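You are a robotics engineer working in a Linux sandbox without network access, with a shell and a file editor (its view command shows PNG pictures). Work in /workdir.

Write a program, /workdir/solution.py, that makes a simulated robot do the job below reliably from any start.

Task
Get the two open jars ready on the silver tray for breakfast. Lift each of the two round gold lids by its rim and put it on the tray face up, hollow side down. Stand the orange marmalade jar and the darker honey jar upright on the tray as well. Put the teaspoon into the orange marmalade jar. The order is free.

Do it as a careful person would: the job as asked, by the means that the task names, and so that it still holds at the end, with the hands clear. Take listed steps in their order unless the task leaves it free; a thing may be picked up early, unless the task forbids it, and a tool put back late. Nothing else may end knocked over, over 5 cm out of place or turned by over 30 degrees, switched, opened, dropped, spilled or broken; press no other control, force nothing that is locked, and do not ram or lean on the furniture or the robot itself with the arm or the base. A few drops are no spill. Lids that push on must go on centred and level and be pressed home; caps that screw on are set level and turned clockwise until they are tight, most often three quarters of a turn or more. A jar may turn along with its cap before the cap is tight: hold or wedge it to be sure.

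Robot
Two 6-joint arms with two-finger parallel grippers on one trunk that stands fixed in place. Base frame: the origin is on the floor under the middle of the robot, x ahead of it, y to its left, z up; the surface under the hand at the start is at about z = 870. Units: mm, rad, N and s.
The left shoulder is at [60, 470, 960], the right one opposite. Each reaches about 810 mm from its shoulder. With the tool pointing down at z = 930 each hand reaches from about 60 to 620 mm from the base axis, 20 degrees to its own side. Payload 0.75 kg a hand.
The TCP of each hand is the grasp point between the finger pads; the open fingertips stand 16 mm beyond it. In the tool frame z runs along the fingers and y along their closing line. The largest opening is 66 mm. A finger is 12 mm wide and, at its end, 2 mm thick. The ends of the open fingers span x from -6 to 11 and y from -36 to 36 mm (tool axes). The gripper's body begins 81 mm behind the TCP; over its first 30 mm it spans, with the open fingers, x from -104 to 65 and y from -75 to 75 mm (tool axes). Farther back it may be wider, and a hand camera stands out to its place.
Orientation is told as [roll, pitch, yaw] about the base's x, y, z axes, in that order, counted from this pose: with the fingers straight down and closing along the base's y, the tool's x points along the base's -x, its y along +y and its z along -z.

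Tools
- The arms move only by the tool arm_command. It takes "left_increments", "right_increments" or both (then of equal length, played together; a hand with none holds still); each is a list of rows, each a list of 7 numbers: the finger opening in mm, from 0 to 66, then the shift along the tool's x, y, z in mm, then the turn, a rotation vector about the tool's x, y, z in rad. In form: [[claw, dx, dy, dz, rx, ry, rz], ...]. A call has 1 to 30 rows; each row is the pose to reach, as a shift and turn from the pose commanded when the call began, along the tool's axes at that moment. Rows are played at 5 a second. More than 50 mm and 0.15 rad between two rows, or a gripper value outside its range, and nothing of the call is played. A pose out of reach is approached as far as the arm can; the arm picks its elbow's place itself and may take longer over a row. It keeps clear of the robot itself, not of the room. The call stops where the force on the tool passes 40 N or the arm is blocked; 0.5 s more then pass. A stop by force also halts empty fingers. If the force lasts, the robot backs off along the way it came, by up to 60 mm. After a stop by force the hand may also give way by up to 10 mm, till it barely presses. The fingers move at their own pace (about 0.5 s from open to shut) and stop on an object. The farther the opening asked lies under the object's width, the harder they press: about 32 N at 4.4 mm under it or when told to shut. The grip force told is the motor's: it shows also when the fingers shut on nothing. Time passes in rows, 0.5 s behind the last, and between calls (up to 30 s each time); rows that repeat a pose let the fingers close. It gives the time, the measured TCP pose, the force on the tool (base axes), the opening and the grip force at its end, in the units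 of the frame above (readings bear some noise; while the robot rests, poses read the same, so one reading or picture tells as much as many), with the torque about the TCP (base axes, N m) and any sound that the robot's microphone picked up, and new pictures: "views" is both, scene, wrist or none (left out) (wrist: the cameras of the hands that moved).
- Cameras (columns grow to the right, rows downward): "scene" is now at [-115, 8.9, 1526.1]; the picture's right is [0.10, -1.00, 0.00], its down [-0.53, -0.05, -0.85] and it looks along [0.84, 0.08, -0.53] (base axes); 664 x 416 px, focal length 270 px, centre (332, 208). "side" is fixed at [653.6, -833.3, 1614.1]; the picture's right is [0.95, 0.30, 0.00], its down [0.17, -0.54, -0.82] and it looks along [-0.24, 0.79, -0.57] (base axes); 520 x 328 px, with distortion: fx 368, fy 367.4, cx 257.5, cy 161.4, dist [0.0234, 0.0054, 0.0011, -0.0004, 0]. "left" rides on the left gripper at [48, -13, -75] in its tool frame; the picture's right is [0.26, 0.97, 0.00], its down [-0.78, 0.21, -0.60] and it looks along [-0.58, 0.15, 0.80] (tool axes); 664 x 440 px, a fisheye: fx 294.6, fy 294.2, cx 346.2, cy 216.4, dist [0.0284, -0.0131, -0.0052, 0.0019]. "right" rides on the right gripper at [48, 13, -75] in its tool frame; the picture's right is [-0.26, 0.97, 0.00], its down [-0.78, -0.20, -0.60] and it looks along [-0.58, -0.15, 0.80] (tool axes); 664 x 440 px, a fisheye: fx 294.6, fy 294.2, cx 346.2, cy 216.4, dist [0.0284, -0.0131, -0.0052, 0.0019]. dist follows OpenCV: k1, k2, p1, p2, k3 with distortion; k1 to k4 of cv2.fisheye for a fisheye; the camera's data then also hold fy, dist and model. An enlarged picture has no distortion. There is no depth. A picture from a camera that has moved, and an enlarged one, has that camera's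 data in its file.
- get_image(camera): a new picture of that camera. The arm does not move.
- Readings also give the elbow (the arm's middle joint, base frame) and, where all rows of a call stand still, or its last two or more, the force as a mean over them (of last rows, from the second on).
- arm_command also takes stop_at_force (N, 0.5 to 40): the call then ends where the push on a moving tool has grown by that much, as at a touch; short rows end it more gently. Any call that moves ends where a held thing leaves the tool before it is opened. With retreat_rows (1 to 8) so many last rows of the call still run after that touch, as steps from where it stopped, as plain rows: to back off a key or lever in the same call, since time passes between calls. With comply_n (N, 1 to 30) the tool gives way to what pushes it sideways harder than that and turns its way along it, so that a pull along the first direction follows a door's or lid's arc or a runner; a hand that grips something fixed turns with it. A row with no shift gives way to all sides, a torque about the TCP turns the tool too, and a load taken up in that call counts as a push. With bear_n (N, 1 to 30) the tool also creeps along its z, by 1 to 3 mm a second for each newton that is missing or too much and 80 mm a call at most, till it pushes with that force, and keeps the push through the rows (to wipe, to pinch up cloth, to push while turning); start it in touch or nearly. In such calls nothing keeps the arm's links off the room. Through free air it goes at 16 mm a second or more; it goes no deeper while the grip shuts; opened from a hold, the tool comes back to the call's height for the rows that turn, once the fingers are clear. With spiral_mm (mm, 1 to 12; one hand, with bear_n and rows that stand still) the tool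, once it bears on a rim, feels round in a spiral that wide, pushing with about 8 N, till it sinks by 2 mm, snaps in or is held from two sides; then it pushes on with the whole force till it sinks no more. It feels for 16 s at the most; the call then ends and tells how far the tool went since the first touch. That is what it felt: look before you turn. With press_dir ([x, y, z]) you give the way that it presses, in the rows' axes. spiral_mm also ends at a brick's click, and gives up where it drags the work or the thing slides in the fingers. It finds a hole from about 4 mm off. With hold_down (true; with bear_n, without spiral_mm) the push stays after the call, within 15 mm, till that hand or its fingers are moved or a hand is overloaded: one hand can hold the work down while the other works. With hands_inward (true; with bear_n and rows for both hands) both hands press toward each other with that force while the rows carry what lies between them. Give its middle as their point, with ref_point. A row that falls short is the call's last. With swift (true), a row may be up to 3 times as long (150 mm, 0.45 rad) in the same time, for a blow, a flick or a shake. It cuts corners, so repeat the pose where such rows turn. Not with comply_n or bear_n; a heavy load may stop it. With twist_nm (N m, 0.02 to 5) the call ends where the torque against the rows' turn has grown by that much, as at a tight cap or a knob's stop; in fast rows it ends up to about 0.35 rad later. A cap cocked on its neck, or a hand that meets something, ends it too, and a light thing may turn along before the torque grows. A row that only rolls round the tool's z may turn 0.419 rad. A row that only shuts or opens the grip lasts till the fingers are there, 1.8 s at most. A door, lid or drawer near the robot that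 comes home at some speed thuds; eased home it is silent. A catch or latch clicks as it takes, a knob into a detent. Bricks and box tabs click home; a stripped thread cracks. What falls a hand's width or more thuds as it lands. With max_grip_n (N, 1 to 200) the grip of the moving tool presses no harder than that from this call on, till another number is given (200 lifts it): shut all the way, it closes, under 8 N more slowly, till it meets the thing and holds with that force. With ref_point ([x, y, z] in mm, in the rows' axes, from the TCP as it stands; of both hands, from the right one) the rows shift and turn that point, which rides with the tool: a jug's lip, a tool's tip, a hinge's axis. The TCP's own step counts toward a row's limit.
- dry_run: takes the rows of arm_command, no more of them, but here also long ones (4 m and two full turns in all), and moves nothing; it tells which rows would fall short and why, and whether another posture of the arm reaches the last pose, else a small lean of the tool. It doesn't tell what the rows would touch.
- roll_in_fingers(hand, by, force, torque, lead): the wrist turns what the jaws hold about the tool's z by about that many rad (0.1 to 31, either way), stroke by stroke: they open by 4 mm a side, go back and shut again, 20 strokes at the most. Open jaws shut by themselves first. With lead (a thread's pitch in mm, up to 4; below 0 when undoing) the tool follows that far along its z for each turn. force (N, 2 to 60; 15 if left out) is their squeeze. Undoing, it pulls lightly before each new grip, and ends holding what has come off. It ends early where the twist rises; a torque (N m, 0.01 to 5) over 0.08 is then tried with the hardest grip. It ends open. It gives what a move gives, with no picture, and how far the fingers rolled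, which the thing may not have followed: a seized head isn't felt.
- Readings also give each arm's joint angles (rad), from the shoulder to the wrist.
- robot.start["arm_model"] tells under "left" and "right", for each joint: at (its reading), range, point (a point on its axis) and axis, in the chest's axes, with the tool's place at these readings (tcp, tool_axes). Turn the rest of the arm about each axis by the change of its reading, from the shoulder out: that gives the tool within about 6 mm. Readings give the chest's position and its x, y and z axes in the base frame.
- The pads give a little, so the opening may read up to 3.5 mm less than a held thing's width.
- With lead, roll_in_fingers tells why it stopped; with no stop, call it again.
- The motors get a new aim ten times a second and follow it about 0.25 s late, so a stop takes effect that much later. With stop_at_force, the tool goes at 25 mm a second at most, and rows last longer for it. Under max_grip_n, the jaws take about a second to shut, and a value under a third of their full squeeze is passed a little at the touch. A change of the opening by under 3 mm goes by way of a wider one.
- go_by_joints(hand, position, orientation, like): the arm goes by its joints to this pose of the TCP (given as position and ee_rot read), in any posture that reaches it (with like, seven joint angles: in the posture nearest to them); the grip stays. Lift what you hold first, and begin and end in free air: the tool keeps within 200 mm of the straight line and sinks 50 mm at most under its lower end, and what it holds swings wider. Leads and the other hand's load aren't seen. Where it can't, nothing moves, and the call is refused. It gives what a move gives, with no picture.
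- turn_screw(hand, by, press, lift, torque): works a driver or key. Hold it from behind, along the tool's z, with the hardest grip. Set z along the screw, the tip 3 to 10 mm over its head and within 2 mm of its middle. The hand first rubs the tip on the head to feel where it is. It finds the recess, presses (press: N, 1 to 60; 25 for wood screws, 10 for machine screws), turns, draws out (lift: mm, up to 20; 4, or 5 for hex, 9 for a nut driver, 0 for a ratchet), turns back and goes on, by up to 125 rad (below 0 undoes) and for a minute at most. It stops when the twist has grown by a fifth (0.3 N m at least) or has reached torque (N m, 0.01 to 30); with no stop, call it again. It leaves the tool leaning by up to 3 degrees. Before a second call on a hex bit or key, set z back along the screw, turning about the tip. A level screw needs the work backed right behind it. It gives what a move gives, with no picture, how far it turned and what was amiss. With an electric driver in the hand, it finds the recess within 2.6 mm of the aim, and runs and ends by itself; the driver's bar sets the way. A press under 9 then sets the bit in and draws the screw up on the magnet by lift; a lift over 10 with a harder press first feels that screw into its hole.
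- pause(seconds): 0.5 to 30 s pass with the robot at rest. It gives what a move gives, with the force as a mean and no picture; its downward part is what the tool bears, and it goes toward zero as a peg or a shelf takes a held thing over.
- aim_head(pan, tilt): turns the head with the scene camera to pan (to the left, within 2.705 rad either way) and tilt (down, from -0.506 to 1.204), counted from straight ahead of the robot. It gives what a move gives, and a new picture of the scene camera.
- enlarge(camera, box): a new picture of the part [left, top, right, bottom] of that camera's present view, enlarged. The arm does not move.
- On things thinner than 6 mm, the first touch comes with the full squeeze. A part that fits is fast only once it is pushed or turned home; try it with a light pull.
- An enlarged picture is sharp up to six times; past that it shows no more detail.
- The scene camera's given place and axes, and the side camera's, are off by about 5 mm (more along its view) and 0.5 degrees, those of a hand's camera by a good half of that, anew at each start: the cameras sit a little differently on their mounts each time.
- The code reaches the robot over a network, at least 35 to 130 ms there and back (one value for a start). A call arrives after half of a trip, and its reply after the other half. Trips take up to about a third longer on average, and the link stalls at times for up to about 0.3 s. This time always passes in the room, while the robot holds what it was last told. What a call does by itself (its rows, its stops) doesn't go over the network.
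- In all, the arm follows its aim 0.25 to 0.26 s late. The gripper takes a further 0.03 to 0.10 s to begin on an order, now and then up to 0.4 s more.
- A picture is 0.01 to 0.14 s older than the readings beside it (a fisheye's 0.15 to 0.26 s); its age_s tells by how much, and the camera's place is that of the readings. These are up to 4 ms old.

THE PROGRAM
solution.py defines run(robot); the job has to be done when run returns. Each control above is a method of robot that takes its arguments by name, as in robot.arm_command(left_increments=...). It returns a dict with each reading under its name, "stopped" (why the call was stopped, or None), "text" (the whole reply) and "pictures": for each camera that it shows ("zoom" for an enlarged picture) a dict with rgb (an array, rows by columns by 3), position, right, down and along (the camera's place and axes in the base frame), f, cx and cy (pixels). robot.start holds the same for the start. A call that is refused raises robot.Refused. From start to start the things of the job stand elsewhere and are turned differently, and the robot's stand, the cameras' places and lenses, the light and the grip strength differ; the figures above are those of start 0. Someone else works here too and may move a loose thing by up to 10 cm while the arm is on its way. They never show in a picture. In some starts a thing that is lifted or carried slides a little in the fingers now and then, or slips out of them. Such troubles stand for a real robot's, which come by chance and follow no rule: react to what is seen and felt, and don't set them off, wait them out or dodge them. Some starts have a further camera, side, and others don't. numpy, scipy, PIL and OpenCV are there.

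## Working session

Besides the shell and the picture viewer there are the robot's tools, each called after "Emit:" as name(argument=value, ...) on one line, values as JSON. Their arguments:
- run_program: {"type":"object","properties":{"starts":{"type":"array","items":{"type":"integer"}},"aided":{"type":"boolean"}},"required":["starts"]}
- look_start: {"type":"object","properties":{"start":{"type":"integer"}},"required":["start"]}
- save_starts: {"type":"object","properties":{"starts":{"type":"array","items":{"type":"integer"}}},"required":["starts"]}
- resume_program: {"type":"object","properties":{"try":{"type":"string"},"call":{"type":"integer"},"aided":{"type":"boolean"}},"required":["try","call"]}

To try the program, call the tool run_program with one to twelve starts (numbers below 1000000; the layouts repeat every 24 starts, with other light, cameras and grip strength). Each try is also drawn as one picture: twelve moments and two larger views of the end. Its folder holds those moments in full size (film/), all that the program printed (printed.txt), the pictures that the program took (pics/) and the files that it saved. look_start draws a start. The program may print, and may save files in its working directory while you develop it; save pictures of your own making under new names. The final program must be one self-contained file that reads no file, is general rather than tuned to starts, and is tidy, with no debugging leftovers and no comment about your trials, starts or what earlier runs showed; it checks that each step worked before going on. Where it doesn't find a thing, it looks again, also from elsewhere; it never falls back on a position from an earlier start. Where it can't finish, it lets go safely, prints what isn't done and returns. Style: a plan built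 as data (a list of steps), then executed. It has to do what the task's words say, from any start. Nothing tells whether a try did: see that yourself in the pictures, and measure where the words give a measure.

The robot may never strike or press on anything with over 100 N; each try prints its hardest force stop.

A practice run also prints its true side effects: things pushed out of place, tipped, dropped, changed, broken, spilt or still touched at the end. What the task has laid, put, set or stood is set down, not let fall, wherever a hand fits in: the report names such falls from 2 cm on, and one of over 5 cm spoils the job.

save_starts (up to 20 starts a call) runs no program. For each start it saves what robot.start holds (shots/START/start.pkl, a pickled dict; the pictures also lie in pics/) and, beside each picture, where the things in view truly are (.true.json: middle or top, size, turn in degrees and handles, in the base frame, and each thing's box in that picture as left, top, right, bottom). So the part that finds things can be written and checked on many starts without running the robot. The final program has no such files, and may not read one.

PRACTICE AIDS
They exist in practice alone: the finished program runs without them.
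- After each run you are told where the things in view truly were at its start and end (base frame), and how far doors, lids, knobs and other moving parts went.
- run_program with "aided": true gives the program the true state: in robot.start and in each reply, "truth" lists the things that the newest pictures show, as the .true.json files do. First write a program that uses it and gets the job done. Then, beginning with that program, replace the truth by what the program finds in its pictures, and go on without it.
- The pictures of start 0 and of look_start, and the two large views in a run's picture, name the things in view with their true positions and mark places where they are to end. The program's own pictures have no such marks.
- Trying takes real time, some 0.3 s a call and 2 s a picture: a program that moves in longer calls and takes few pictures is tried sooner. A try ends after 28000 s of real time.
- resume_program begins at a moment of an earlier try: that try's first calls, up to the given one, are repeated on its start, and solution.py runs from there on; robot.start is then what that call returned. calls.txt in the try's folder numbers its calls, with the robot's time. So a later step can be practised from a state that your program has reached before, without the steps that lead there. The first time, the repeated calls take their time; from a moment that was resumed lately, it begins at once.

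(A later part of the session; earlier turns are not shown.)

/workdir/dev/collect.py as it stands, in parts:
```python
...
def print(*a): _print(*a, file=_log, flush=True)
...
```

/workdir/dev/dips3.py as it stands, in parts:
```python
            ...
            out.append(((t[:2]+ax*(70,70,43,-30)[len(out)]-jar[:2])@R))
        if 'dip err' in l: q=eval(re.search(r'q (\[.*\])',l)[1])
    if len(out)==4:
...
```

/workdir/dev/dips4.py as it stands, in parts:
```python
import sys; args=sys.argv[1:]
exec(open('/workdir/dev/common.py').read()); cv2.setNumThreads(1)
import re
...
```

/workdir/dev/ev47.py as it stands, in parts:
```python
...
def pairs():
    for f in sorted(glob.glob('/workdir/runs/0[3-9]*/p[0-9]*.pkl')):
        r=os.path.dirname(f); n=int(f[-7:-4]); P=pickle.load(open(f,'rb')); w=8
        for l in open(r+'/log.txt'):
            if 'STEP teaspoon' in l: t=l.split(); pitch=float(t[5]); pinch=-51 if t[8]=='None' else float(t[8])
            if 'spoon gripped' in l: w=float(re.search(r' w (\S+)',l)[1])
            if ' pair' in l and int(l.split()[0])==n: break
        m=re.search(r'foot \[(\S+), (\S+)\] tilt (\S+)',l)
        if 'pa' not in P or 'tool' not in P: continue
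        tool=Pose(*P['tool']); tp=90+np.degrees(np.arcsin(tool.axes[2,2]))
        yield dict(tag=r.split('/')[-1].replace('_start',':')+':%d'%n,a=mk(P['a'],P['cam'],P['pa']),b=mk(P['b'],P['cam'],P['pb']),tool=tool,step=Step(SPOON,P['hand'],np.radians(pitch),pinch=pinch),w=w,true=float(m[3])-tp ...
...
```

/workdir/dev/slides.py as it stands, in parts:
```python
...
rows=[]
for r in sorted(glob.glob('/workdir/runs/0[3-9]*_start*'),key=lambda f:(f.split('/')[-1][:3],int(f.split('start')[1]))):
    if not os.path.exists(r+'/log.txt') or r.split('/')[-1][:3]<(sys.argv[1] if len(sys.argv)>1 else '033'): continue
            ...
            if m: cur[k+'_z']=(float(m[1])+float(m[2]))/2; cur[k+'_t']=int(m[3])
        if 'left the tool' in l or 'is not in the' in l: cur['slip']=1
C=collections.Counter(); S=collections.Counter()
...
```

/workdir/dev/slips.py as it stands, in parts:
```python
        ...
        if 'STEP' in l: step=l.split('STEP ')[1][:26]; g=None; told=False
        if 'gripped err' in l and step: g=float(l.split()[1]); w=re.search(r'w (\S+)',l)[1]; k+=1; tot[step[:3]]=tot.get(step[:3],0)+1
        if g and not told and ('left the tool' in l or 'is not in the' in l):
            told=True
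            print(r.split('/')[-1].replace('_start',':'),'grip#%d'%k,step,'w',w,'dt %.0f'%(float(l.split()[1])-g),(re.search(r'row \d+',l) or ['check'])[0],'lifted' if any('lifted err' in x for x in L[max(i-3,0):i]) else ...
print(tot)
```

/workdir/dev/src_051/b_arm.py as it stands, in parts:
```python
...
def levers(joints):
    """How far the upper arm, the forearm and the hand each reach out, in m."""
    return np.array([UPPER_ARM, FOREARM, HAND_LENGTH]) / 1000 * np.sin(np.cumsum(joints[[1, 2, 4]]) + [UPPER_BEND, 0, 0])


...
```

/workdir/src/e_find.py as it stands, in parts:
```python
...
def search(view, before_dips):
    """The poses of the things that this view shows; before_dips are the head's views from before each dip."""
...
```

```bash
cd /workdir && grep -m1 scene runs/053_start123/log.txt | cut -c1-220; grep 'sight honey' runs/053_start123/log.txt | head -3 | cut -c1-150; cat > dev/stall.py <<'E'
import sys; exec(open('/workdir/dev/common.py').read()); import re
X=[]
for r in sorted(glob.glob('/workdir/runs/0[3-9]*_start*')):
    if not os.path.exists(r+'/log.txt'): continue
    L=open(r+'/log.txt').read().split('\n'); jar=False
    for i,l in enumerate(L):
        if 'STEP' in l: jar=' jar ' in l; st=l.split('STEP ')[1][:30]
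        if jar and ('gripped err' in l or 'drawn err' in l): q=eval(re.search(r'q (\[.*\])',l)[1])
        if jar and 'lifted err' in l:
            q1=eval(re.search(r'q (\[.*\])',l)[1]); n=L[i+2]; m=levers(np.array(q))@[1.15,.75,.35]
            if 'carried err' in n:
                q2=eval(re.search(r'q (\[.*\])',n)[1]); X.append((m,r[14:].replace('_start',':'),st,'dq %.2f'%(q2[1]-q1[1]),re.search(r'err (\[.*?\])',n)[1]))
            elif 'left the tool' not in n: X.append((m,r[14:].replace('_start',':'),st,'STALL',n[10:60]))
X.sort(reverse=True); print(len(X))
for x in X[:44]: print('%.3f'%x[0],*x[1:])
print([('%.3f'%x[0],x[1]) for x in X[44:] if x[3]=='STALL'])
E
python dev/stall.py
```

```text
  7     9 scene cup [ 825. -242.] hon [ 709. -547.][-31.  14.] sec [458. -36.][-12.   3.] fir [ 448. -545.][-22.  14.] tra [ 540. -296.][-20.   3.] tea [ 295. -272.][-15.   6.] mar [615.  78.][-12.   2.] 0.94 /0.60/1.0 0
 74   139  sight honey jar sup 0.83 vis 1.00 cov 0.38 at [ 738.3 -555.2  866.4] moved [28.7 -7.7 -3.6] tilt [-3.1  2.6] mount 1.00 true [740.0, -561.0
 76   141  sight honey jar sup 0.81 vis 1.00 cov 0.39 at [ 740.3 -554.1  867. ] moved [2.  1.1 0.5] tilt [-3.   2.7] mount 1.00 true [740.0, -561.0] f
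 78   143  sight honey jar sup 0.78 vis 0.91 cov 0.37 at [ 741.7 -552.4  866.9] moved [ 1.4  1.6 -0. ] tilt [-2.7  2.7] mount 1.00 true [740.0, -561.0
242
0.576 039:64 honey jar right 75 0.0 0 [583. dq 0.00 [0.2 0.9 2.5]
0.575 033:16 honey jar right 75 0.0 0 [544. dq -0.01 [-0.  -0.2  3.9]
0.551 045:79 honey jar right 75 0.0 0 [614. dq -0.01 [-0.5  0.2  4.6]
0.551 033:2 marmalade jar left 75 0.0 0 [5 dq 0.04 [ 1.1 -0.2  2. ]
0.550 050:103 marmalade jar left 75 0.0 0 [5 dq 0.00 [-0.1 -0.3 -0.8]
0.548 048:88 honey jar right 75 0.0 30 [584 dq 0.00 [-0.3  0.5  1.8]
0.546 051:112 honey jar right 75 0.0 30 [562 dq -0.01 [-0.   1.2  3.4]
0.544 053:127 marmalade jar left 75 0.0 0 [5 dq 0.04 [ 1.1 -0.2  0.7]
0.543 052:95 marmalade jar left 75 0.0 0 [5 dq 0.00 [ 0.8  0.1 -0.5]
0.542 053:119 marmalade jar left 75 0.0 0 [5 dq 0.04 [ 1.2 -0.7  1.6]
0.542 052:119 marmalade jar left 75 0.0 0 [5 dq 0.04 [1.2 0.5 0.4]
0.542 050:95 marmalade jar left 75 0.0 0 [5 dq 0.00 [ 0.8 -0.4 -0.6]
0.542 039:71 marmalade jar left 75 0.0 0 [5 dq 0.00 [ 1.2  0.  -0.1]
0.540 053:122 marmalade jar left 75 0.0 0 [5 dq 0.18 [ 0.7 -0.8  1.6]
0.540 033:23 marmalade jar left 75 0.0 0 [5 dq 0.04 [0.8 0.5 0.9]
0.539 048:93 honey jar right 65 0.0 0 [614. dq 0.00 [1.  0.4 1.8]
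0.539 039:69 honey jar right 75 0.0 0 [631. dq 0.01 [ 0.6 -0.5  0.6]
0.537 033:21 honey jar right 75 0.0 0 [642. dq 0.00 [1.  0.6 2.1]
0.537 052:117 honey jar right 75 0.0 0 [636. dq 0.00 [0.8 0.4 1.8]
0.531 052:99 marmalade jar left 65 0.0 0 [  dq 0.00 [ 1.5  0.1 -0.8]
0.530 045:75 marmalade jar left 65 0.0 0 [  dq 0.01 [ 1.   0.  -1.9]
0.529 038:51 marmalade jar left 65 0.0 0 [  dq 0.01 [ 0.9 -0.7 -1.6]
0.529 050:99 marmalade jar left 65 0.0 0 [  dq 0.01 [ 0.6 -0.5 -3.1]
0.528 053:123 marmalade jar left 65 0.0 0 [5 dq 0.00 [-0.  -2.7 -1.9]
0.524 053:123 honey jar right 75 0.0 0 [ 594 STALL STOPPED stopped in row 5 (right hand): the force o
0.523 038:55 marmalade jar left 65 0.0 30 [ dq 0.00 [0.9 0.3 2.5]
0.523 039:70 honey jar right 75 0.0 0 [604. dq 0.06 [1.5 1.4 0.4]
0.522 052:118 honey jar right 75 0.0 0 [607. dq 0.07 [ 0.4 -0.1  1.3]
0.522 050:94 honey jar right 65 0.0 0 [572. dq -0.01 [-1.2  0.6  2. ]
0.521 033:22 honey jar right 75 0.0 0 [605. dq 0.07 [0.5 0.5 2.5]
0.521 053:123 honey jar right 65 0.0 0 [ 594 STALL STOPPED stopped in row 6 (right hand): the force o
0.520 053:123 honey jar right 65 0.0 0 [ 594 STALL STOPPED stopped in row 5 (right hand): the force o
0.519 045:73 marmalade jar left 55 0.0 0 [5 dq 0.00 [ 1.  -0.3  1.1]
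0.518 047:73 marmalade jar left 55 0.0 0 [5 dq 0.00 [0.9 1.1 3.4]
0.518 052:121 marmalade jar left 55 0.0 0 [5 dq 0.00 [ 0.9 -0.3  3.4]
0.518 050:97 marmalade jar left 55 0.0 0 [5 dq 0.00 [1.1 0.6 1.5]
0.516 038:49 marmalade jar left 55 0.0 0 [6 dq 0.00 [ 1.1 -0.1  2.1]
0.516 051:112 marmalade jar left 55 0.0 0 [6 dq 0.00 [ 1.  -0.2 -0.4]
0.515 039:64 marmalade jar left 55 0.0 0 [6 dq 0.01 [ 0.8 -0.2 -1.4]
0.514 038:59 marmalade jar left 65 0.0 0 [5 dq 0.06 [1.3 0.  0.7]
0.513 051:107 marmalade jar left 65 0.0 0 [5 dq 0.07 [ 0.4  0.  -0.4]
0.513 038:59 honey jar right 45 0.0 0 [ 593 dq -0.01 [0.2 0.3 7.4]
0.511 045:83 marmalade jar left 65 0.0 0 [6 dq 0.15 [ 0.8 -0.4 -0.1]
0.510 053:131 marmalade jar left 75 0.0 0 [6 dq 0.07 [ 0.3  0.  -0.3]
[('0.510', '033:16'), ('0.509', '033:16'), ('0.508', '033:16'), ('0.506', '033:16')]
```

```bash
cd /workdir && wc -l src/*.py && cat src/h_do.py
```

```text
  116 src/a_head.py
  233 src/b_arm.py
  137 src/c_view.py
  157 src/d_shapes.py
  191 src/e_find.py
  317 src/f_plan.py
  105 src/g_hand.py
  235 src/h_do.py
 1491 total
# ---------------------------------------------------------------- the steps

def take(hand, step, foot):
    """Closes in on a round thing by sight and grips it; returns its pose."""
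    kind = KINDS[step.name]
    for station, span, within in zip(kind.approach[1:], (36, 9, 6), (14, 5, 3)):
        for _ in range(3):
            hand.go(grasp_pose(step, foot, *station))
            foot = hand.sight(step.name, foot, span)
            if hand.pose.gap(grasp_pose(step, foot, *station))[0] < within:
                break
    hand.go(grasp_pose(step, foot), 6.0)
    LOG('at', 'grasp', hand, grasp_pose(step, foot))
    hand.relax()
    hand.grip(0.0)
    LOG('at', 'gripped', hand, grasp_pose(step, foot))
    hand.check_hold(step.name)
    return foot


def carry(hand, step, foot, spot):
    """Lifts the gripped thing from foot and brings it over the spot."""
    kind = KINDS[step.name]
    grasp = Pose(hand.pose.at, grasp_pose(step, foot).axes)
    if step.draw:
        hand.load = 0.4
        hand.go(drawn_in(step, grasp), 3.0)
        LOG('at', 'drawn', hand, drawn_in(step, grasp))
    hand.load = float(kind.glass)
    for height, stride in ((9, 2.5), (kind.lift, 8.0)):
        hand.rise(grasp.shifted(height * UP), stride)
        hand.check_hold(step.name)
    LOG('at', 'lifted', hand, lifted(step, grasp, kind.lift))
    LOG('look', hand, 'lifted')
    swing = (bearing(hand.hand, spot) - bearing(hand.hand, foot.at)) * UP
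    over = lifted(step, grasp.turned(swing, foot.at).shifted(spot - foot.at + TRAY_FLOOR * UP), kind.lift - TRAY_FLOOR)
    shoulder = SHOULDER[hand.hand]
    outward = apart(over.at, shoulder) - apart(hand.pose.at, shoulder)
    if kind.glass and overtaxed(hand.hand, drawn_in(step, grasp)) and -20 < outward < 8:
        over = hand.pose.turned(swing, shoulder)
    hand.go(over, 15.0)
    LOG('at', 'carried', hand, over)
    LOG('look', hand, 'carried')
    hand.check_hold(step.name)


def set_down(hand, height):
    """Lowers the hand till what it holds stands; that is due when the TCP is at that height."""
    down = hand.pose.shifted((height - hand.pose.at[2]) * UP)
    hand.rise(down.shifted(12 * UP), 8.0)
    hand.touch_down(down.shifted(12 * UP), 40)
    LOG('at', 'down', hand, down)
    LOG('look', hand, 'down')


def back_off(hand, opening, stations):
    """Opens the hand that far and takes it out through the stations, given as (back, up); it ends wide open."""
    hand.load = 0.0
    if hand.opening < opening:
        hand.grip(opening)
    start, ahead = hand.pose, level(heading(hand.pose.axes[:, 2]))
    for (back, up), stride in zip(stations, (8.0, 25.0, 25.0)):
        hand.go(within_reach(hand.hand, start.shifted(up * UP - back * ahead)), stride)
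        hand.opening = OPEN


def move(hand, step, scene):
    """Takes a jar or a lid to the step's spot, or puts it back if the arm is stopped on the way."""
    approach = KINDS[step.name].approach
    hand.swing(within_reach(hand.hand, grasp_pose(step, scene[step.name], *approach[0])))
    try:
        foot = take(hand, step, scene[step.name])
        grasp = hand.pose
        try:
            carry(hand, step, foot, step.spot + foot.at - scene[step.name].at)
        except Stopped:
            if hand.holds(step.name):
                hand.go(lifted(step, grasp, KINDS[step.name].lift), 8.0)
            raise
        finally:
            if hand.holds(step.name):
                set_down(hand, grasp.at[2] + TRAY_FLOOR)
    finally:
        back_off(hand, OPEN, (approach[3], approach[1], approach[0]))


def take_spoon(hand, step, spoon):
    """Pinches the spoon's handle with the fingertips on the counter; returns the tool pose at which it did."""
    for up, span in ((90, 36), (30, 9)):
        hand.go(handle_pose(step, spoon, up))
        spoon = hand.sight_spoon(spoon, span, 12 if up > 50 else 6)
    hand.opening = NARROW
    hand.go(handle_pose(step, spoon, 14), 10.0)
    hand.touch_down(handle_pose(step, spoon, 14), 40)
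    grasp = Pose(hand.pose.at, handle_pose(step, spoon).axes)
    hand.grip(0.0)
    LOG('at', 'spoon gripped', hand, handle_pose(step, spoon))
    hand.go(grasp.shifted(30 * UP), 8.0)
    LOG('look', hand, 'spoon lifted')
    hand.check_hold(SPOON)
    return grasp


def lower_spoon(hand, step, empty, jar):
    """Takes the spoon down the middle of the jar till its tip nears the floor or the fingers near the rim.

    The last look comes while the spoon is still clean: it would drip if it were taken out again.
    """
    held = hand.sight_held_spoon(step, empty)
    for point, height, within in ((TIP, MOUTH + 8, 12), (BOWL, MOUTH, 15), (NECK, JAR_FLOOR + (TIP - NECK)[0], 25)):
        goal = dip_pose(step, held.place(point), jar.place(height * UP))
        goal = goal.shifted(max(MOUTH + 17 - jar.local(goal.place(FINGERTIPS))[2], 0) * UP)
        for _ in range(2):
            with contextlib.suppress(Stopped):
                hand.go(goal, 10.0)
            LOG('at', 'dip', hand, goal)
            LOG('look', hand, 'dip')
            hand.check_hold(SPOON)
            if hand.pose.gap(goal)[0] < within:
                break
        else:
            raise Trouble("the teaspoon does not go into the jar")
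        if height > MOUTH:
            hand.check_marmalade_below(empty, jar)


def rehearse_dip(hand, step, jar):
    """Looks at the jar with the empty hand, last from where it will pass the bowl through the mouth; returns its pose."""
    for point, height, span in ((TIP, OVER_JAR, 36), (BOWL, MOUTH, 12)):
        hand.swing(dip_pose(step, spoon_in_hand(step).place(point), jar.place(height * UP)))
        jar = hand.sight(MARMALADE_JAR, jar, span)
    return upright(jar.place(MOUTH * UP) - MOUTH * UP)


def dip(hand, step, scene):
    """Puts the teaspoon into the marmalade, or back on the counter if that cannot be done."""
    jar = rehearse_dip(hand, step, scene[MARMALADE_JAR])
    lookout = dip_pose(step, spoon_in_hand(step).place(TIP), jar.place(OVER_JAR * UP))
    hand.go(lookout, 15.0)
    hand.grip(7.5)
    empty = hand.look()
    hand.opening = OPEN
    hand.swing(handle_pose(step, scene[SPOON], 190))
    try:
        grasp = take_spoon(hand, step, scene[SPOON])
        aloft = within_reach(hand.hand, grasp.shifted(190 * UP - step.pinch * scene[SPOON].axes[:, 0]))
        hand.go(aloft)
        hand.check_hold(SPOON)
        hand.swing(lookout)
        try:
            lower_spoon(hand, step, empty, jar)
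        except Trouble:
            if hand.holds(SPOON):
                hand.go(lookout, 10.0)
                hand.swing(aloft)
                hand.go(grasp.shifted(8 * UP), 15.0)
                hand.touch_down(grasp.shifted(8 * UP), 24)
            raise
    finally:
        back_off(hand, NARROW, ((0, 55), (0, 160)))
        LOG('look', hand, 'spoon left')


# ---------------------------------------------------------------- the job

JOB = (*TO_MOVE, SPOON)
MOST_STEPS = 18


def head_view(robot, pan):
    """The middle band of the head's picture at twice the size, its two halves matched in exposure."""
    rows, columns = robot.aim_head(pan=pan, tilt=0.76)["pictures"]["scene"]["rgb"].shape[:2]
    boxes = [[left, rows // 4, left + columns // 2, rows // 4 + rows // 2] for left in (0, columns // 2)]
    halves = [robot.enlarge(camera="scene", box=box)["pictures"]["zoom"] for box in boxes]
    left, right = (half["rgb"] + 1.0 for half in halves)
    return View({**halves[0], "rgb": np.hstack([left, right * np.median(left[:, -2:] / right[:, :2], axis=(0, 1))])})


def views_of_counter(robot, hands):
    for pan in (0.0, 0.35, -0.35):
        yield head_view(robot, pan)
    for hand in hands.values():
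        yield from hand.look_around()


def survey(robot, hands, before_dips):
    """Where things are now, and the first view of it; looks from more and more places till all are found."""
    scene, first = {}, None
    for view in views_of_counter(robot, hands):
        scene, first = completed(scene, search(view, before_dips)), first or view
        if all(name in scene or is_done(scene, name) for name in (TRAY, *JOB)):
            break
        LOG('NOTE missing', [name for name in (TRAY, *JOB) if name not in scene])
    return scene, first


def is_done(scene, name):
    if name == SPOON:
        return DIPPED_SPOON in scene
    return name in TO_MOVE and name in scene and TRAY in scene and on_tray(scene, name)


def run(robot):
    hands = {side: Hand(robot, side) for side in HANDS}
    scene, plan, failed, before_dips = {}, [], [], []
    for steps_left in range(MOST_STEPS, -1, -1):
        step = None
        try:
            for hand in hands.values():
                hand.park()
            seen, view = survey(robot, hands, before_dips)
            expected, scene = scene, named_like(seen, scene)
            LOG('scene', scene)
            to_do = [name for name in JOB if name in scene and not is_done(scene, name)]
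            if not (to_do and TRAY in scene and steps_left):
                break
            if not plan or not alike(scene, expected):
                plan = make_plan(scene, to_do, failed)
            if not plan:
                break
            step = plan.pop(0)
            LOG('step', step)
            if not hands[step.hand].mount:
                hands[step.hand].look_around()
            if step.name == SPOON:
                before_dips.append(view)
                dip(hands[step.hand], step, scene)
            else:
                move(hands[step.hand], step, scene)
                scene[step.name] = upright(step.spot)
        except (Trouble, robot.Refused) as trouble:
            LOG('TROUBLE', trouble)
            plan, failed = [], failed + [step] * bool(step)
    missing = [name + ("" if name in scene else " (not found)") for name in JOB if not is_done(scene, name)]
    print("Not done: " + ", ".join(missing) if missing else "Lids and jars are on the tray, the teaspoon is in the marmalade.")
```

```bash
cd /workdir && cat src/f_plan.py
```

```text
# ---------------------------------------------------------------- the plan

@dataclass(frozen=True, eq=False)
class Step:
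    """One hand takes one thing and sets it down at spot; the teaspoon goes into the marmalade."""
    name: str
    hand: str
    pitch: float
    skew: float = 0.0           # of the tool from the arm's plane
    draw: float = 0.0           # how far a distant jar is drawn in before it is lifted
    spot: np.ndarray = None
    side: float = 0.0           # the way that the wrist twists for the teaspoon
    pinch: float = -51.0        # where the teaspoon is held, from its middle toward the bowl

    def doubt(self, failed):
        """A cost for having failed in a like way before; endless if the thing has failed too often."""
        tried = [step for step in failed if step.name == self.name]
        similar = [step for step in tried if (step.hand, step.draw) == (self.hand, self.draw)]
        same = [step for step in similar if (step.pitch, step.skew, step.pinch) == (self.pitch, self.skew, self.pinch)]
        return 0.8 * len(similar) ** 2 + 1.5 * len(same) if len(tried) < MOST_FAILURES else np.inf


MOST_FAILURES, MOST_TWIST = 6, 2.97
LOOKING_PITCH, DIP_PITCH = np.radians([45, 76])
FINGERTIPS = np.array([3.0, 0.0, 16.0])
JAR_FLOOR, MOUTH, OVER_JAR = 6.0, MARMALADE_SHAPE.height, 140.0
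SPOON_PITCHES, SPOON_PINCHES = {0: 0, 8: 2, -8: 3, 16: 8}, {-51: 0, -38: 2, -25: 4, -12: 7, 0: 12}    # each with its cost
HEAD = np.array([-120.0, 0.0, 1505.0])


def hand_points(opening):
    """Points on the outside of a hand, in the tool frame."""
    fingers = [(3 + front * (6 + 0.3 * back), side * (opening / 2 + 3 + 0.35 * back), 16 - back)
               for back in (0, 20, 45, 70) for front in (-1, 1) for side in (-1, 1)]
    rail = itertools.product((-30, 30), (-75, -38, 0, 38, 75), (-81, -111))
    brackets = itertools.product((-104, -67, 65), (-35, 0, 35), (-81, -111))
    wrist = [45 * level(angle) - back * UP for angle in np.arange(6) * np.pi / 3 for back in (150, 200)]
    return np.array([*fingers, *rail, *brackets, *wrist], float)


OPEN_HAND, NARROW_HAND = hand_points(OPEN), hand_points(NARROW)


def grasp_pose(step, foot, back=0.0, up=0.0):
    """The tool pose that holds a round thing, or a station on the way to it."""
    height, depth = KINDS[step.name].hold
    centre, axis = foot.place(height * UP), foot.axes[:, 2]
    yaw = bearing(step.hand, centre) + step.skew
    pitch = min(step.pitch, LOOKING_PITCH) if back > 40 else step.pitch
    axes = tool_axes(yaw, pitch - np.arctan2(axis @ level(yaw), axis[2]))
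    axes = axes @ about_z(np.arctan((axis @ axes[:, 1]) / (axis @ axes[:, 0])))
    return Pose(centre - depth * axes[:, 2] - back * level(yaw) + up * UP, axes)


def lifted(step, pose, height):
    """Lids go straight up, jars by the elbow alone."""
    return raised(step.hand, pose, height) if KINDS[step.name].glass else pose.shifted(height * UP)


def drawn_in(step, pose):
    return pose.shifted(-step.draw * level(bearing(step.hand, pose.at)))


def handle_pose(step, spoon, up=0.0):
    """The tool pose that has the spoon's handle between the fingertips and its bowl in the camera's view."""
    point = spoon.place(step.pinch * AHEAD)
    plane = bearing(step.hand, point)
    twist = step.side + wrap(plane - heading(spoon.axes[:, 0]) - step.side)
    axes = tool_axes(plane - np.clip(twist, -MOST_TWIST, MOST_TWIST), step.pitch)
    pose = Pose(point + up * UP - axes @ FINGERTIPS, axes)
    return within_reach(step.hand, pose) if up > 40 else pose


def spoon_in_hand(step, droop=0.0):
    """The spoon in the tool frame, when its bowl has sunk by droop since it was pinched."""
    axes = FINGERS_DOWN @ about_y(step.pitch + droop)
    return Pose(FINGERTIPS - step.pinch * axes[:, 0], axes)


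def dip_pose(step, in_hand, point):
    """The tool pose, fingers nearly level and camera on top, that brings in_hand (tool frame) to point."""
    at = point
    for _ in range(4):
        axes = tool_axes(bearing(step.hand, at), DIP_PITCH, step.side * MOST_TWIST)
        at = point - axes @ in_hand
    return Pose(at, axes)


def tray_margin(tray, points):
    """How far the points lie inside the tray's flat floor."""
    return (TRAY_HALF - TRAY_WALL - np.abs(tray.local(points)[..., :2])).min(axis=-1)


def on_tray(scene, name):
    return tray_margin(scene[TRAY], scene[name].at) > KINDS[name].shape.radius - 5


def room(points, scene, *without, upward=1.0):
    """How far each set of points (the last axis but one) stays from the things; height counts upward times."""
    least = np.full(points.shape[:-2], 100.0)
    for name in set(scene) - set(without):
        if name == TRAY:
            aside, top = np.abs(tray_margin(scene[TRAY], points) + TRAY_WALL / 2) - TRAY_WALL / 2, TRAY_HEIGHT
        elif name == SPOON:
            x, y, _ = np.moveaxis(scene[SPOON].local(points), -1, 0)
            aside, top = np.hypot(np.maximum(np.abs(x) - 55, 0), y) - 15, 14.0
        elif name == DIPPED_SPOON:
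            aside, top = apart(points, scene[name].at) - 32, 145.0
        else:
            aside, top = apart(points, scene[name].at) - KINDS[name].shape.radius, KINDS[name].shape.height
        least = np.minimum(least, np.maximum(aside, upward * (points[..., 2] - TABLE - top)).min(axis=-1))
    return least


def shortfall(value, ample, least):
    """A cost that is 0 where value is ample, rises to 9 where it is the least allowed, and is endless below."""
    return np.where(value < least, np.inf, 9 * (np.maximum(ample - value, 0) / (ample - least)) ** 2)


def cheapest(ways):
    return min(ways, key=lambda way: way[0])


def strain(hand, wrists, loaded=False):
    """The cost of reaching so far with the wrist (the last axis but one runs over its places)."""
    spare = 597 - np.linalg.norm(wrists - SHOULDER[hand], axis=-1).max(axis=-1)
    return shortfall(spare, 60, 22 * loaded)


def carried(hand, points, foot, spots):
    """Points that ride with a thing, once it has been taken from foot to each of the spots."""
    turns = turn((bearing(hand, spots) - bearing(hand, foot))[:, None] * UP)
    return spots[:, None] + (points - foot) @ turns.transpose(0, 2, 1)


def body_points(step, foot):
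    """Points on the hand and the thing: on the way in, and as the thing is carried."""
    kind = KINDS[step.name]
    ring = foot.place(kind.shape.radius * level(np.arange(12) * np.pi / 6))
    poses = [grasp_pose(step, foot, *station) for station in ((0, 0), *kind.approach[1:3])]
    held = np.vstack([poses[0].place(OPEN_HAND), ring, [foot.at]])
    return np.vstack([held, *(pose.place(OPEN_HAND) for pose in poses[1:])]), held + lifted(step, poses[0], kind.lift).at - poses[0].at


def wrist_points(step, foot):
    grasp = grasp_pose(step, foot)
    return np.array([pose.place(WRIST) for pose in (grasp, lifted(step, grasp, KINDS[step.name].lift))])


def taking_cost(step, scene):
    foot = scene[step.name]
    hand = np.vstack([grasp_pose(step, foot, *at).place(OPEN_HAND) for at in ((0, 0), *KINDS[step.name].approach[1:])])
    cost = shortfall(room(hand, scene, step.name), 22, 0)
    cost += strain(step.hand, wrist_points(step, drawn_in(step, foot)), KINDS[step.name].glass)
    if step.draw:
        swept = np.vstack([body_points(step, foot.toward(drawn_in(step, foot), part))[0] for part in (0.4, 0.7, 1)])
        cost += 5 + step.draw / 25 + strain(step.hand, wrist_points(step, foot)[:1])
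        cost += shortfall(room(swept, scene, step.name), 25, 8)
    return float(cost + 5 * abs(step.skew))


def placing_costs(step, scene, spots):
    """The cost of carrying the step's thing from where it is to each of the spots."""
    foot, hand = drawn_in(step, scene[step.name]), step.hand
    glass = KINDS[step.name].glass
    costs = strain(hand, carried(hand, wrist_points(step, foot), foot.at, spots), glass) + 0.003 * apart(spots, foot.at)
    if glass and overtaxed(hand, grasp_pose(step, foot)):
        costs[apart(spots, SHOULDER[hand]) < apart(foot.at, SHOULDER[hand])] = np.inf
    fine = np.isfinite(costs)
    if fine.any():
        standing, flying = body_points(step, foot)
        gap = room(carried(hand, standing, foot.at, spots[fine]), scene, step.name, TRAY)
        gap = np.minimum(gap, room(carried(hand, standing, foot.at, spots[fine]), {TRAY: scene[TRAY]}) + 10)
        for part in np.linspace(0.1, 1, 11):
            midway = carried(hand, flying - TRAY_FLOOR * UP, foot.at, between(hand, foot.at, spots[fine], part))
            gap = np.minimum(gap, room(midway, scene, step.name, TRAY, upward=2.0) + 4 * (part < 0.3))
        costs[fine] += shortfall(gap, 36, 10)
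    return costs


def spoon_ways(hand, scene):
    """The steps by which that hand could take the spoon, with their costs."""
    spoon, ways = scene[SPOON], []
    for (pitch, pitch_cost), (pinch, pinch_cost) in itertools.product(SPOON_PITCHES.items(), SPOON_PINCHES.items()):
        side = np.copysign(1, wrap(bearing(hand, spoon.place(pinch * AHEAD)) - heading(spoon.axes[:, 0])))
        step = Step(SPOON, hand, np.radians(pitch), side=side, pinch=pinch)
        pose = handle_pose(step, spoon)
        cost = strain(hand, pose.place([WRIST])) + shortfall(room(pose.place(NARROW_HAND), scene, SPOON), 20, -2)
        ways.append((pitch_cost + pinch_cost + float(cost), step))
    return ways


def dipping_points(hand, part, spots):
    """Where these points of the hand get to as it puts the spoon into a jar at each of the spots."""
    foot = SHOULDER[hand] * [1, 1, 0] + [650, 0, TABLE]
    steps = [Step(SPOON, hand, 0.0, side=side) for side in (-1, 1)]
    poses = [dip_pose(step, spoon_in_hand(step).place(TIP), foot + height * UP) for step in steps for height in (JAR_FLOOR, OVER_JAR)]
    return carried(hand, np.vstack([pose.place(part) for pose in poses]), foot, spots)


def dipping_costs(hand, scene, spots):
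    gap = room(dipping_points(hand, OPEN_HAND, spots), scene, SPOON, MARMALADE_JAR)
    return strain(hand, dipping_points(hand, WRIST, spots)) + shortfall(gap, 25, 3)


def best_dip(scene, failed=()):
    dips = {hand: dipping_costs(hand, scene, scene[MARMALADE_JAR].at[None])[0] for hand in HANDS}
    return cheapest((cost + step.doubt(failed) + dips[hand], step) for hand in HANDS for cost, step in spoon_ways(hand, scene))


def settled(scene):
    """The scene without what is still to be moved onto the tray."""
    return {name: pose for name, pose in scene.items() if name not in TO_MOVE or on_tray(scene, name)}


def spoon_costs(hand, name, scene, spots):
    """What it would cost that hand to fetch the spoon and to dip it, with the named thing at each of the spots."""
    rest = {other: pose for other, pose in settled(scene).items() if other != name}
    fetching, step = cheapest(spoon_ways(hand, {other: pose for other, pose in rest.items() if other not in TO_MOVE}))
    points, dipping = handle_pose(step, scene[SPOON]).place(NARROW_HAND), np.zeros(len(spots))
    if name == MARMALADE_JAR:
        dipping += dipping_costs(hand, rest, spots)
    elif MARMALADE_JAR in rest:
        dipping += dipping_costs(hand, {}, rest[MARMALADE_JAR].at[None])
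        points = np.vstack([points, dipping_points(hand, OPEN_HAND, rest[MARMALADE_JAR].at[None])[0]])
    gap = room(points - (spots - WORK_MIDDLE)[:, None], {name: upright(WORK_MIDDLE)})
    return fetching + shortfall(gap, 25, 3), dipping


def tray_spots(name, scene):
    """Spots on the tray and their costs: off the rim, in the head's sight, and handy for dealing with the spoon."""
    kind, tray = KINDS[name], scene[TRAY]
    spots = tray.place(grid((AHEAD, TRAY_HALF[0], 14), (LEFT, TRAY_HALF[1], 14)))
    costs = shortfall(tray_margin(tray, spots) - kind.shape.radius, 30, 10)
    spots, costs = spots[np.isfinite(costs)], costs[np.isfinite(costs)]
    costs += 0.004 * (130 + (spots - tray.at) @ AHEAD * (-1 if kind.glass else 1))
    behind = level(heading(tray.at - HEAD))
    for other in set(TO_MOVE) & set(settled(scene)) - {name}:
        offsets = scene[other].at - spots
        depth = np.clip(offsets @ behind, -115 * KINDS[other].glass, 115 * kind.glass)
        costs += 4 * ramp(np.linalg.norm(offsets - depth[:, None] * behind, axis=1), 85, 45)
    if SPOON in scene:
        fetching, dipping = np.stack([spoon_costs(hand, name, scene, spots) for hand in HANDS], axis=1)
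        extra = np.minimum((fetching + dipping).min(axis=0), 40) + 0.1 * np.minimum(dipping.max(axis=0), 10)
        costs += extra if kind is MARMALADE else extra - extra.min()
    return spots, costs


def counter_spots(name, scene, next_hand):
    """Spots beside the tray where one hand can leave a thing for the other, and their costs."""
    spots = np.array([565.0, 0.0, TABLE]) + grid((AHEAD, 200, 40), (LEFT, 320, 40))
    spots = spots[tray_margin(scene[TRAY], spots) < -TRAY_WALL - KINDS[name].shape.radius - 15]
    return spots, 11 + (np.maximum(apart(spots, SHOULDER[next_hand]) - 580, 0) / 50) ** 2


def ways_to_move(name, scene, failed, hand, spots, spot_costs):
    """The cheapest steps, with their costs, that take the thing to one of the spots, no two of them close."""
    kind, ways = KINDS[name], []
    for draw, skew, (rank, pitch) in itertools.product((0, 30, 60, 90) if kind.glass else (0,), (0.0, 0.5, -0.5),
                                                       enumerate(kind.pitches)):
        step = Step(name, hand, np.radians(pitch), skew, draw)
        if not draw or overtaxed(hand, grasp_pose(step, scene[name])) or any(other.name == name for other in failed):
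            cost = 0.4 * rank + step.doubt(failed) + taking_cost(step, scene)
            if cost + spot_costs.min() < min((way[0] for way in ways), default=np.inf) + 1:
                costs = cost + spot_costs + placing_costs(step, scene, spots)
                ways += [(costs[k], step, spots[k]) for k in np.flatnonzero(np.isfinite(costs))]
    chosen = []
    for cost, step, spot in sorted(ways, key=lambda way: way[0]):
        if len(chosen) < 4 and all(apart(spot, other.spot) > 55 for _, other in chosen):
            chosen.append((cost, replace(step, spot=spot)))
    return chosen


def ways_to_do(name, scene, failed):
    hands = [hand for hand in HANDS if apart(scene[name].at, SHOULDER[hand]) < 800]
    spots = tray_spots(name, scene)
    ways = [way for hand in hands for way in ways_to_move(name, scene, failed, hand, *spots)]
    if min((cost for cost, _ in ways), default=np.inf) > 15:
        for hand, other in (HANDS, HANDS[::-1]):
            if hand in hands and apart(scene[name].at, SHOULDER[other]) > 680:
                ways += ways_to_move(name, scene, failed, hand, *counter_spots(name, scene, other))[:2]
    return ways


def make_plan(scene, to_do, failed):
    """A list of steps that does as many of these things as can be done, the spoon last.

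    A beam search over the order and the spots: a part of a plan is judged by its own cost
    and by what the rest would cost at best.
    """
    dips = SPOON in to_do and MARMALADE_JAR in scene
    things = frozenset(to_do) - {SPOON}
    if dips and best_dip(settled(scene) | {MARMALADE_JAR: scene[MARMALADE_JAR]})[0] > 15:
        things |= set(TO_MOVE) & set(scene)
    least = {name: min([cost for cost, _ in ways_to_do(name, scene, failed)] + [15.0]) for name in things}
    beam, endings = [(0.0, [], scene, things)], []
    while beam:
        grown = []
        for total, steps, now, left in beam:
            cost, dip = best_dip(now, failed) if dips and on_tray(now, MARMALADE_JAR) else (np.inf, None)
            undone = sum(not on_tray(now, name) for name in left)
            endings.append((total + 200 * undone + min(cost, 190), steps + [dip] * bool(np.isfinite(cost))))
            for name in sorted(left):
                if sum(step.name == name for step in steps) < 2:
                    for cost, step in ways_to_do(name, now, failed):
                        then = now | {name: upright(step.spot)}
                        rest = left - {name} if on_tray(then, name) else left
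                        outlook = total + cost + sum(2.0 if other == name else least[other] for other in rest)
                        grown.append((outlook, (total + cost, steps + [step], then, rest)))
        beam = []
        for _, entry in sorted(grown, key=lambda pair: pair[0]):
            rivals = [now for _, _, now, left in beam if left == entry[3]]
            if len(beam) < 10 and len(rivals) < 4 and not any(alike(entry[2], now) for now in rivals):
                beam.append(entry)
    return cheapest(endings)[1]
```

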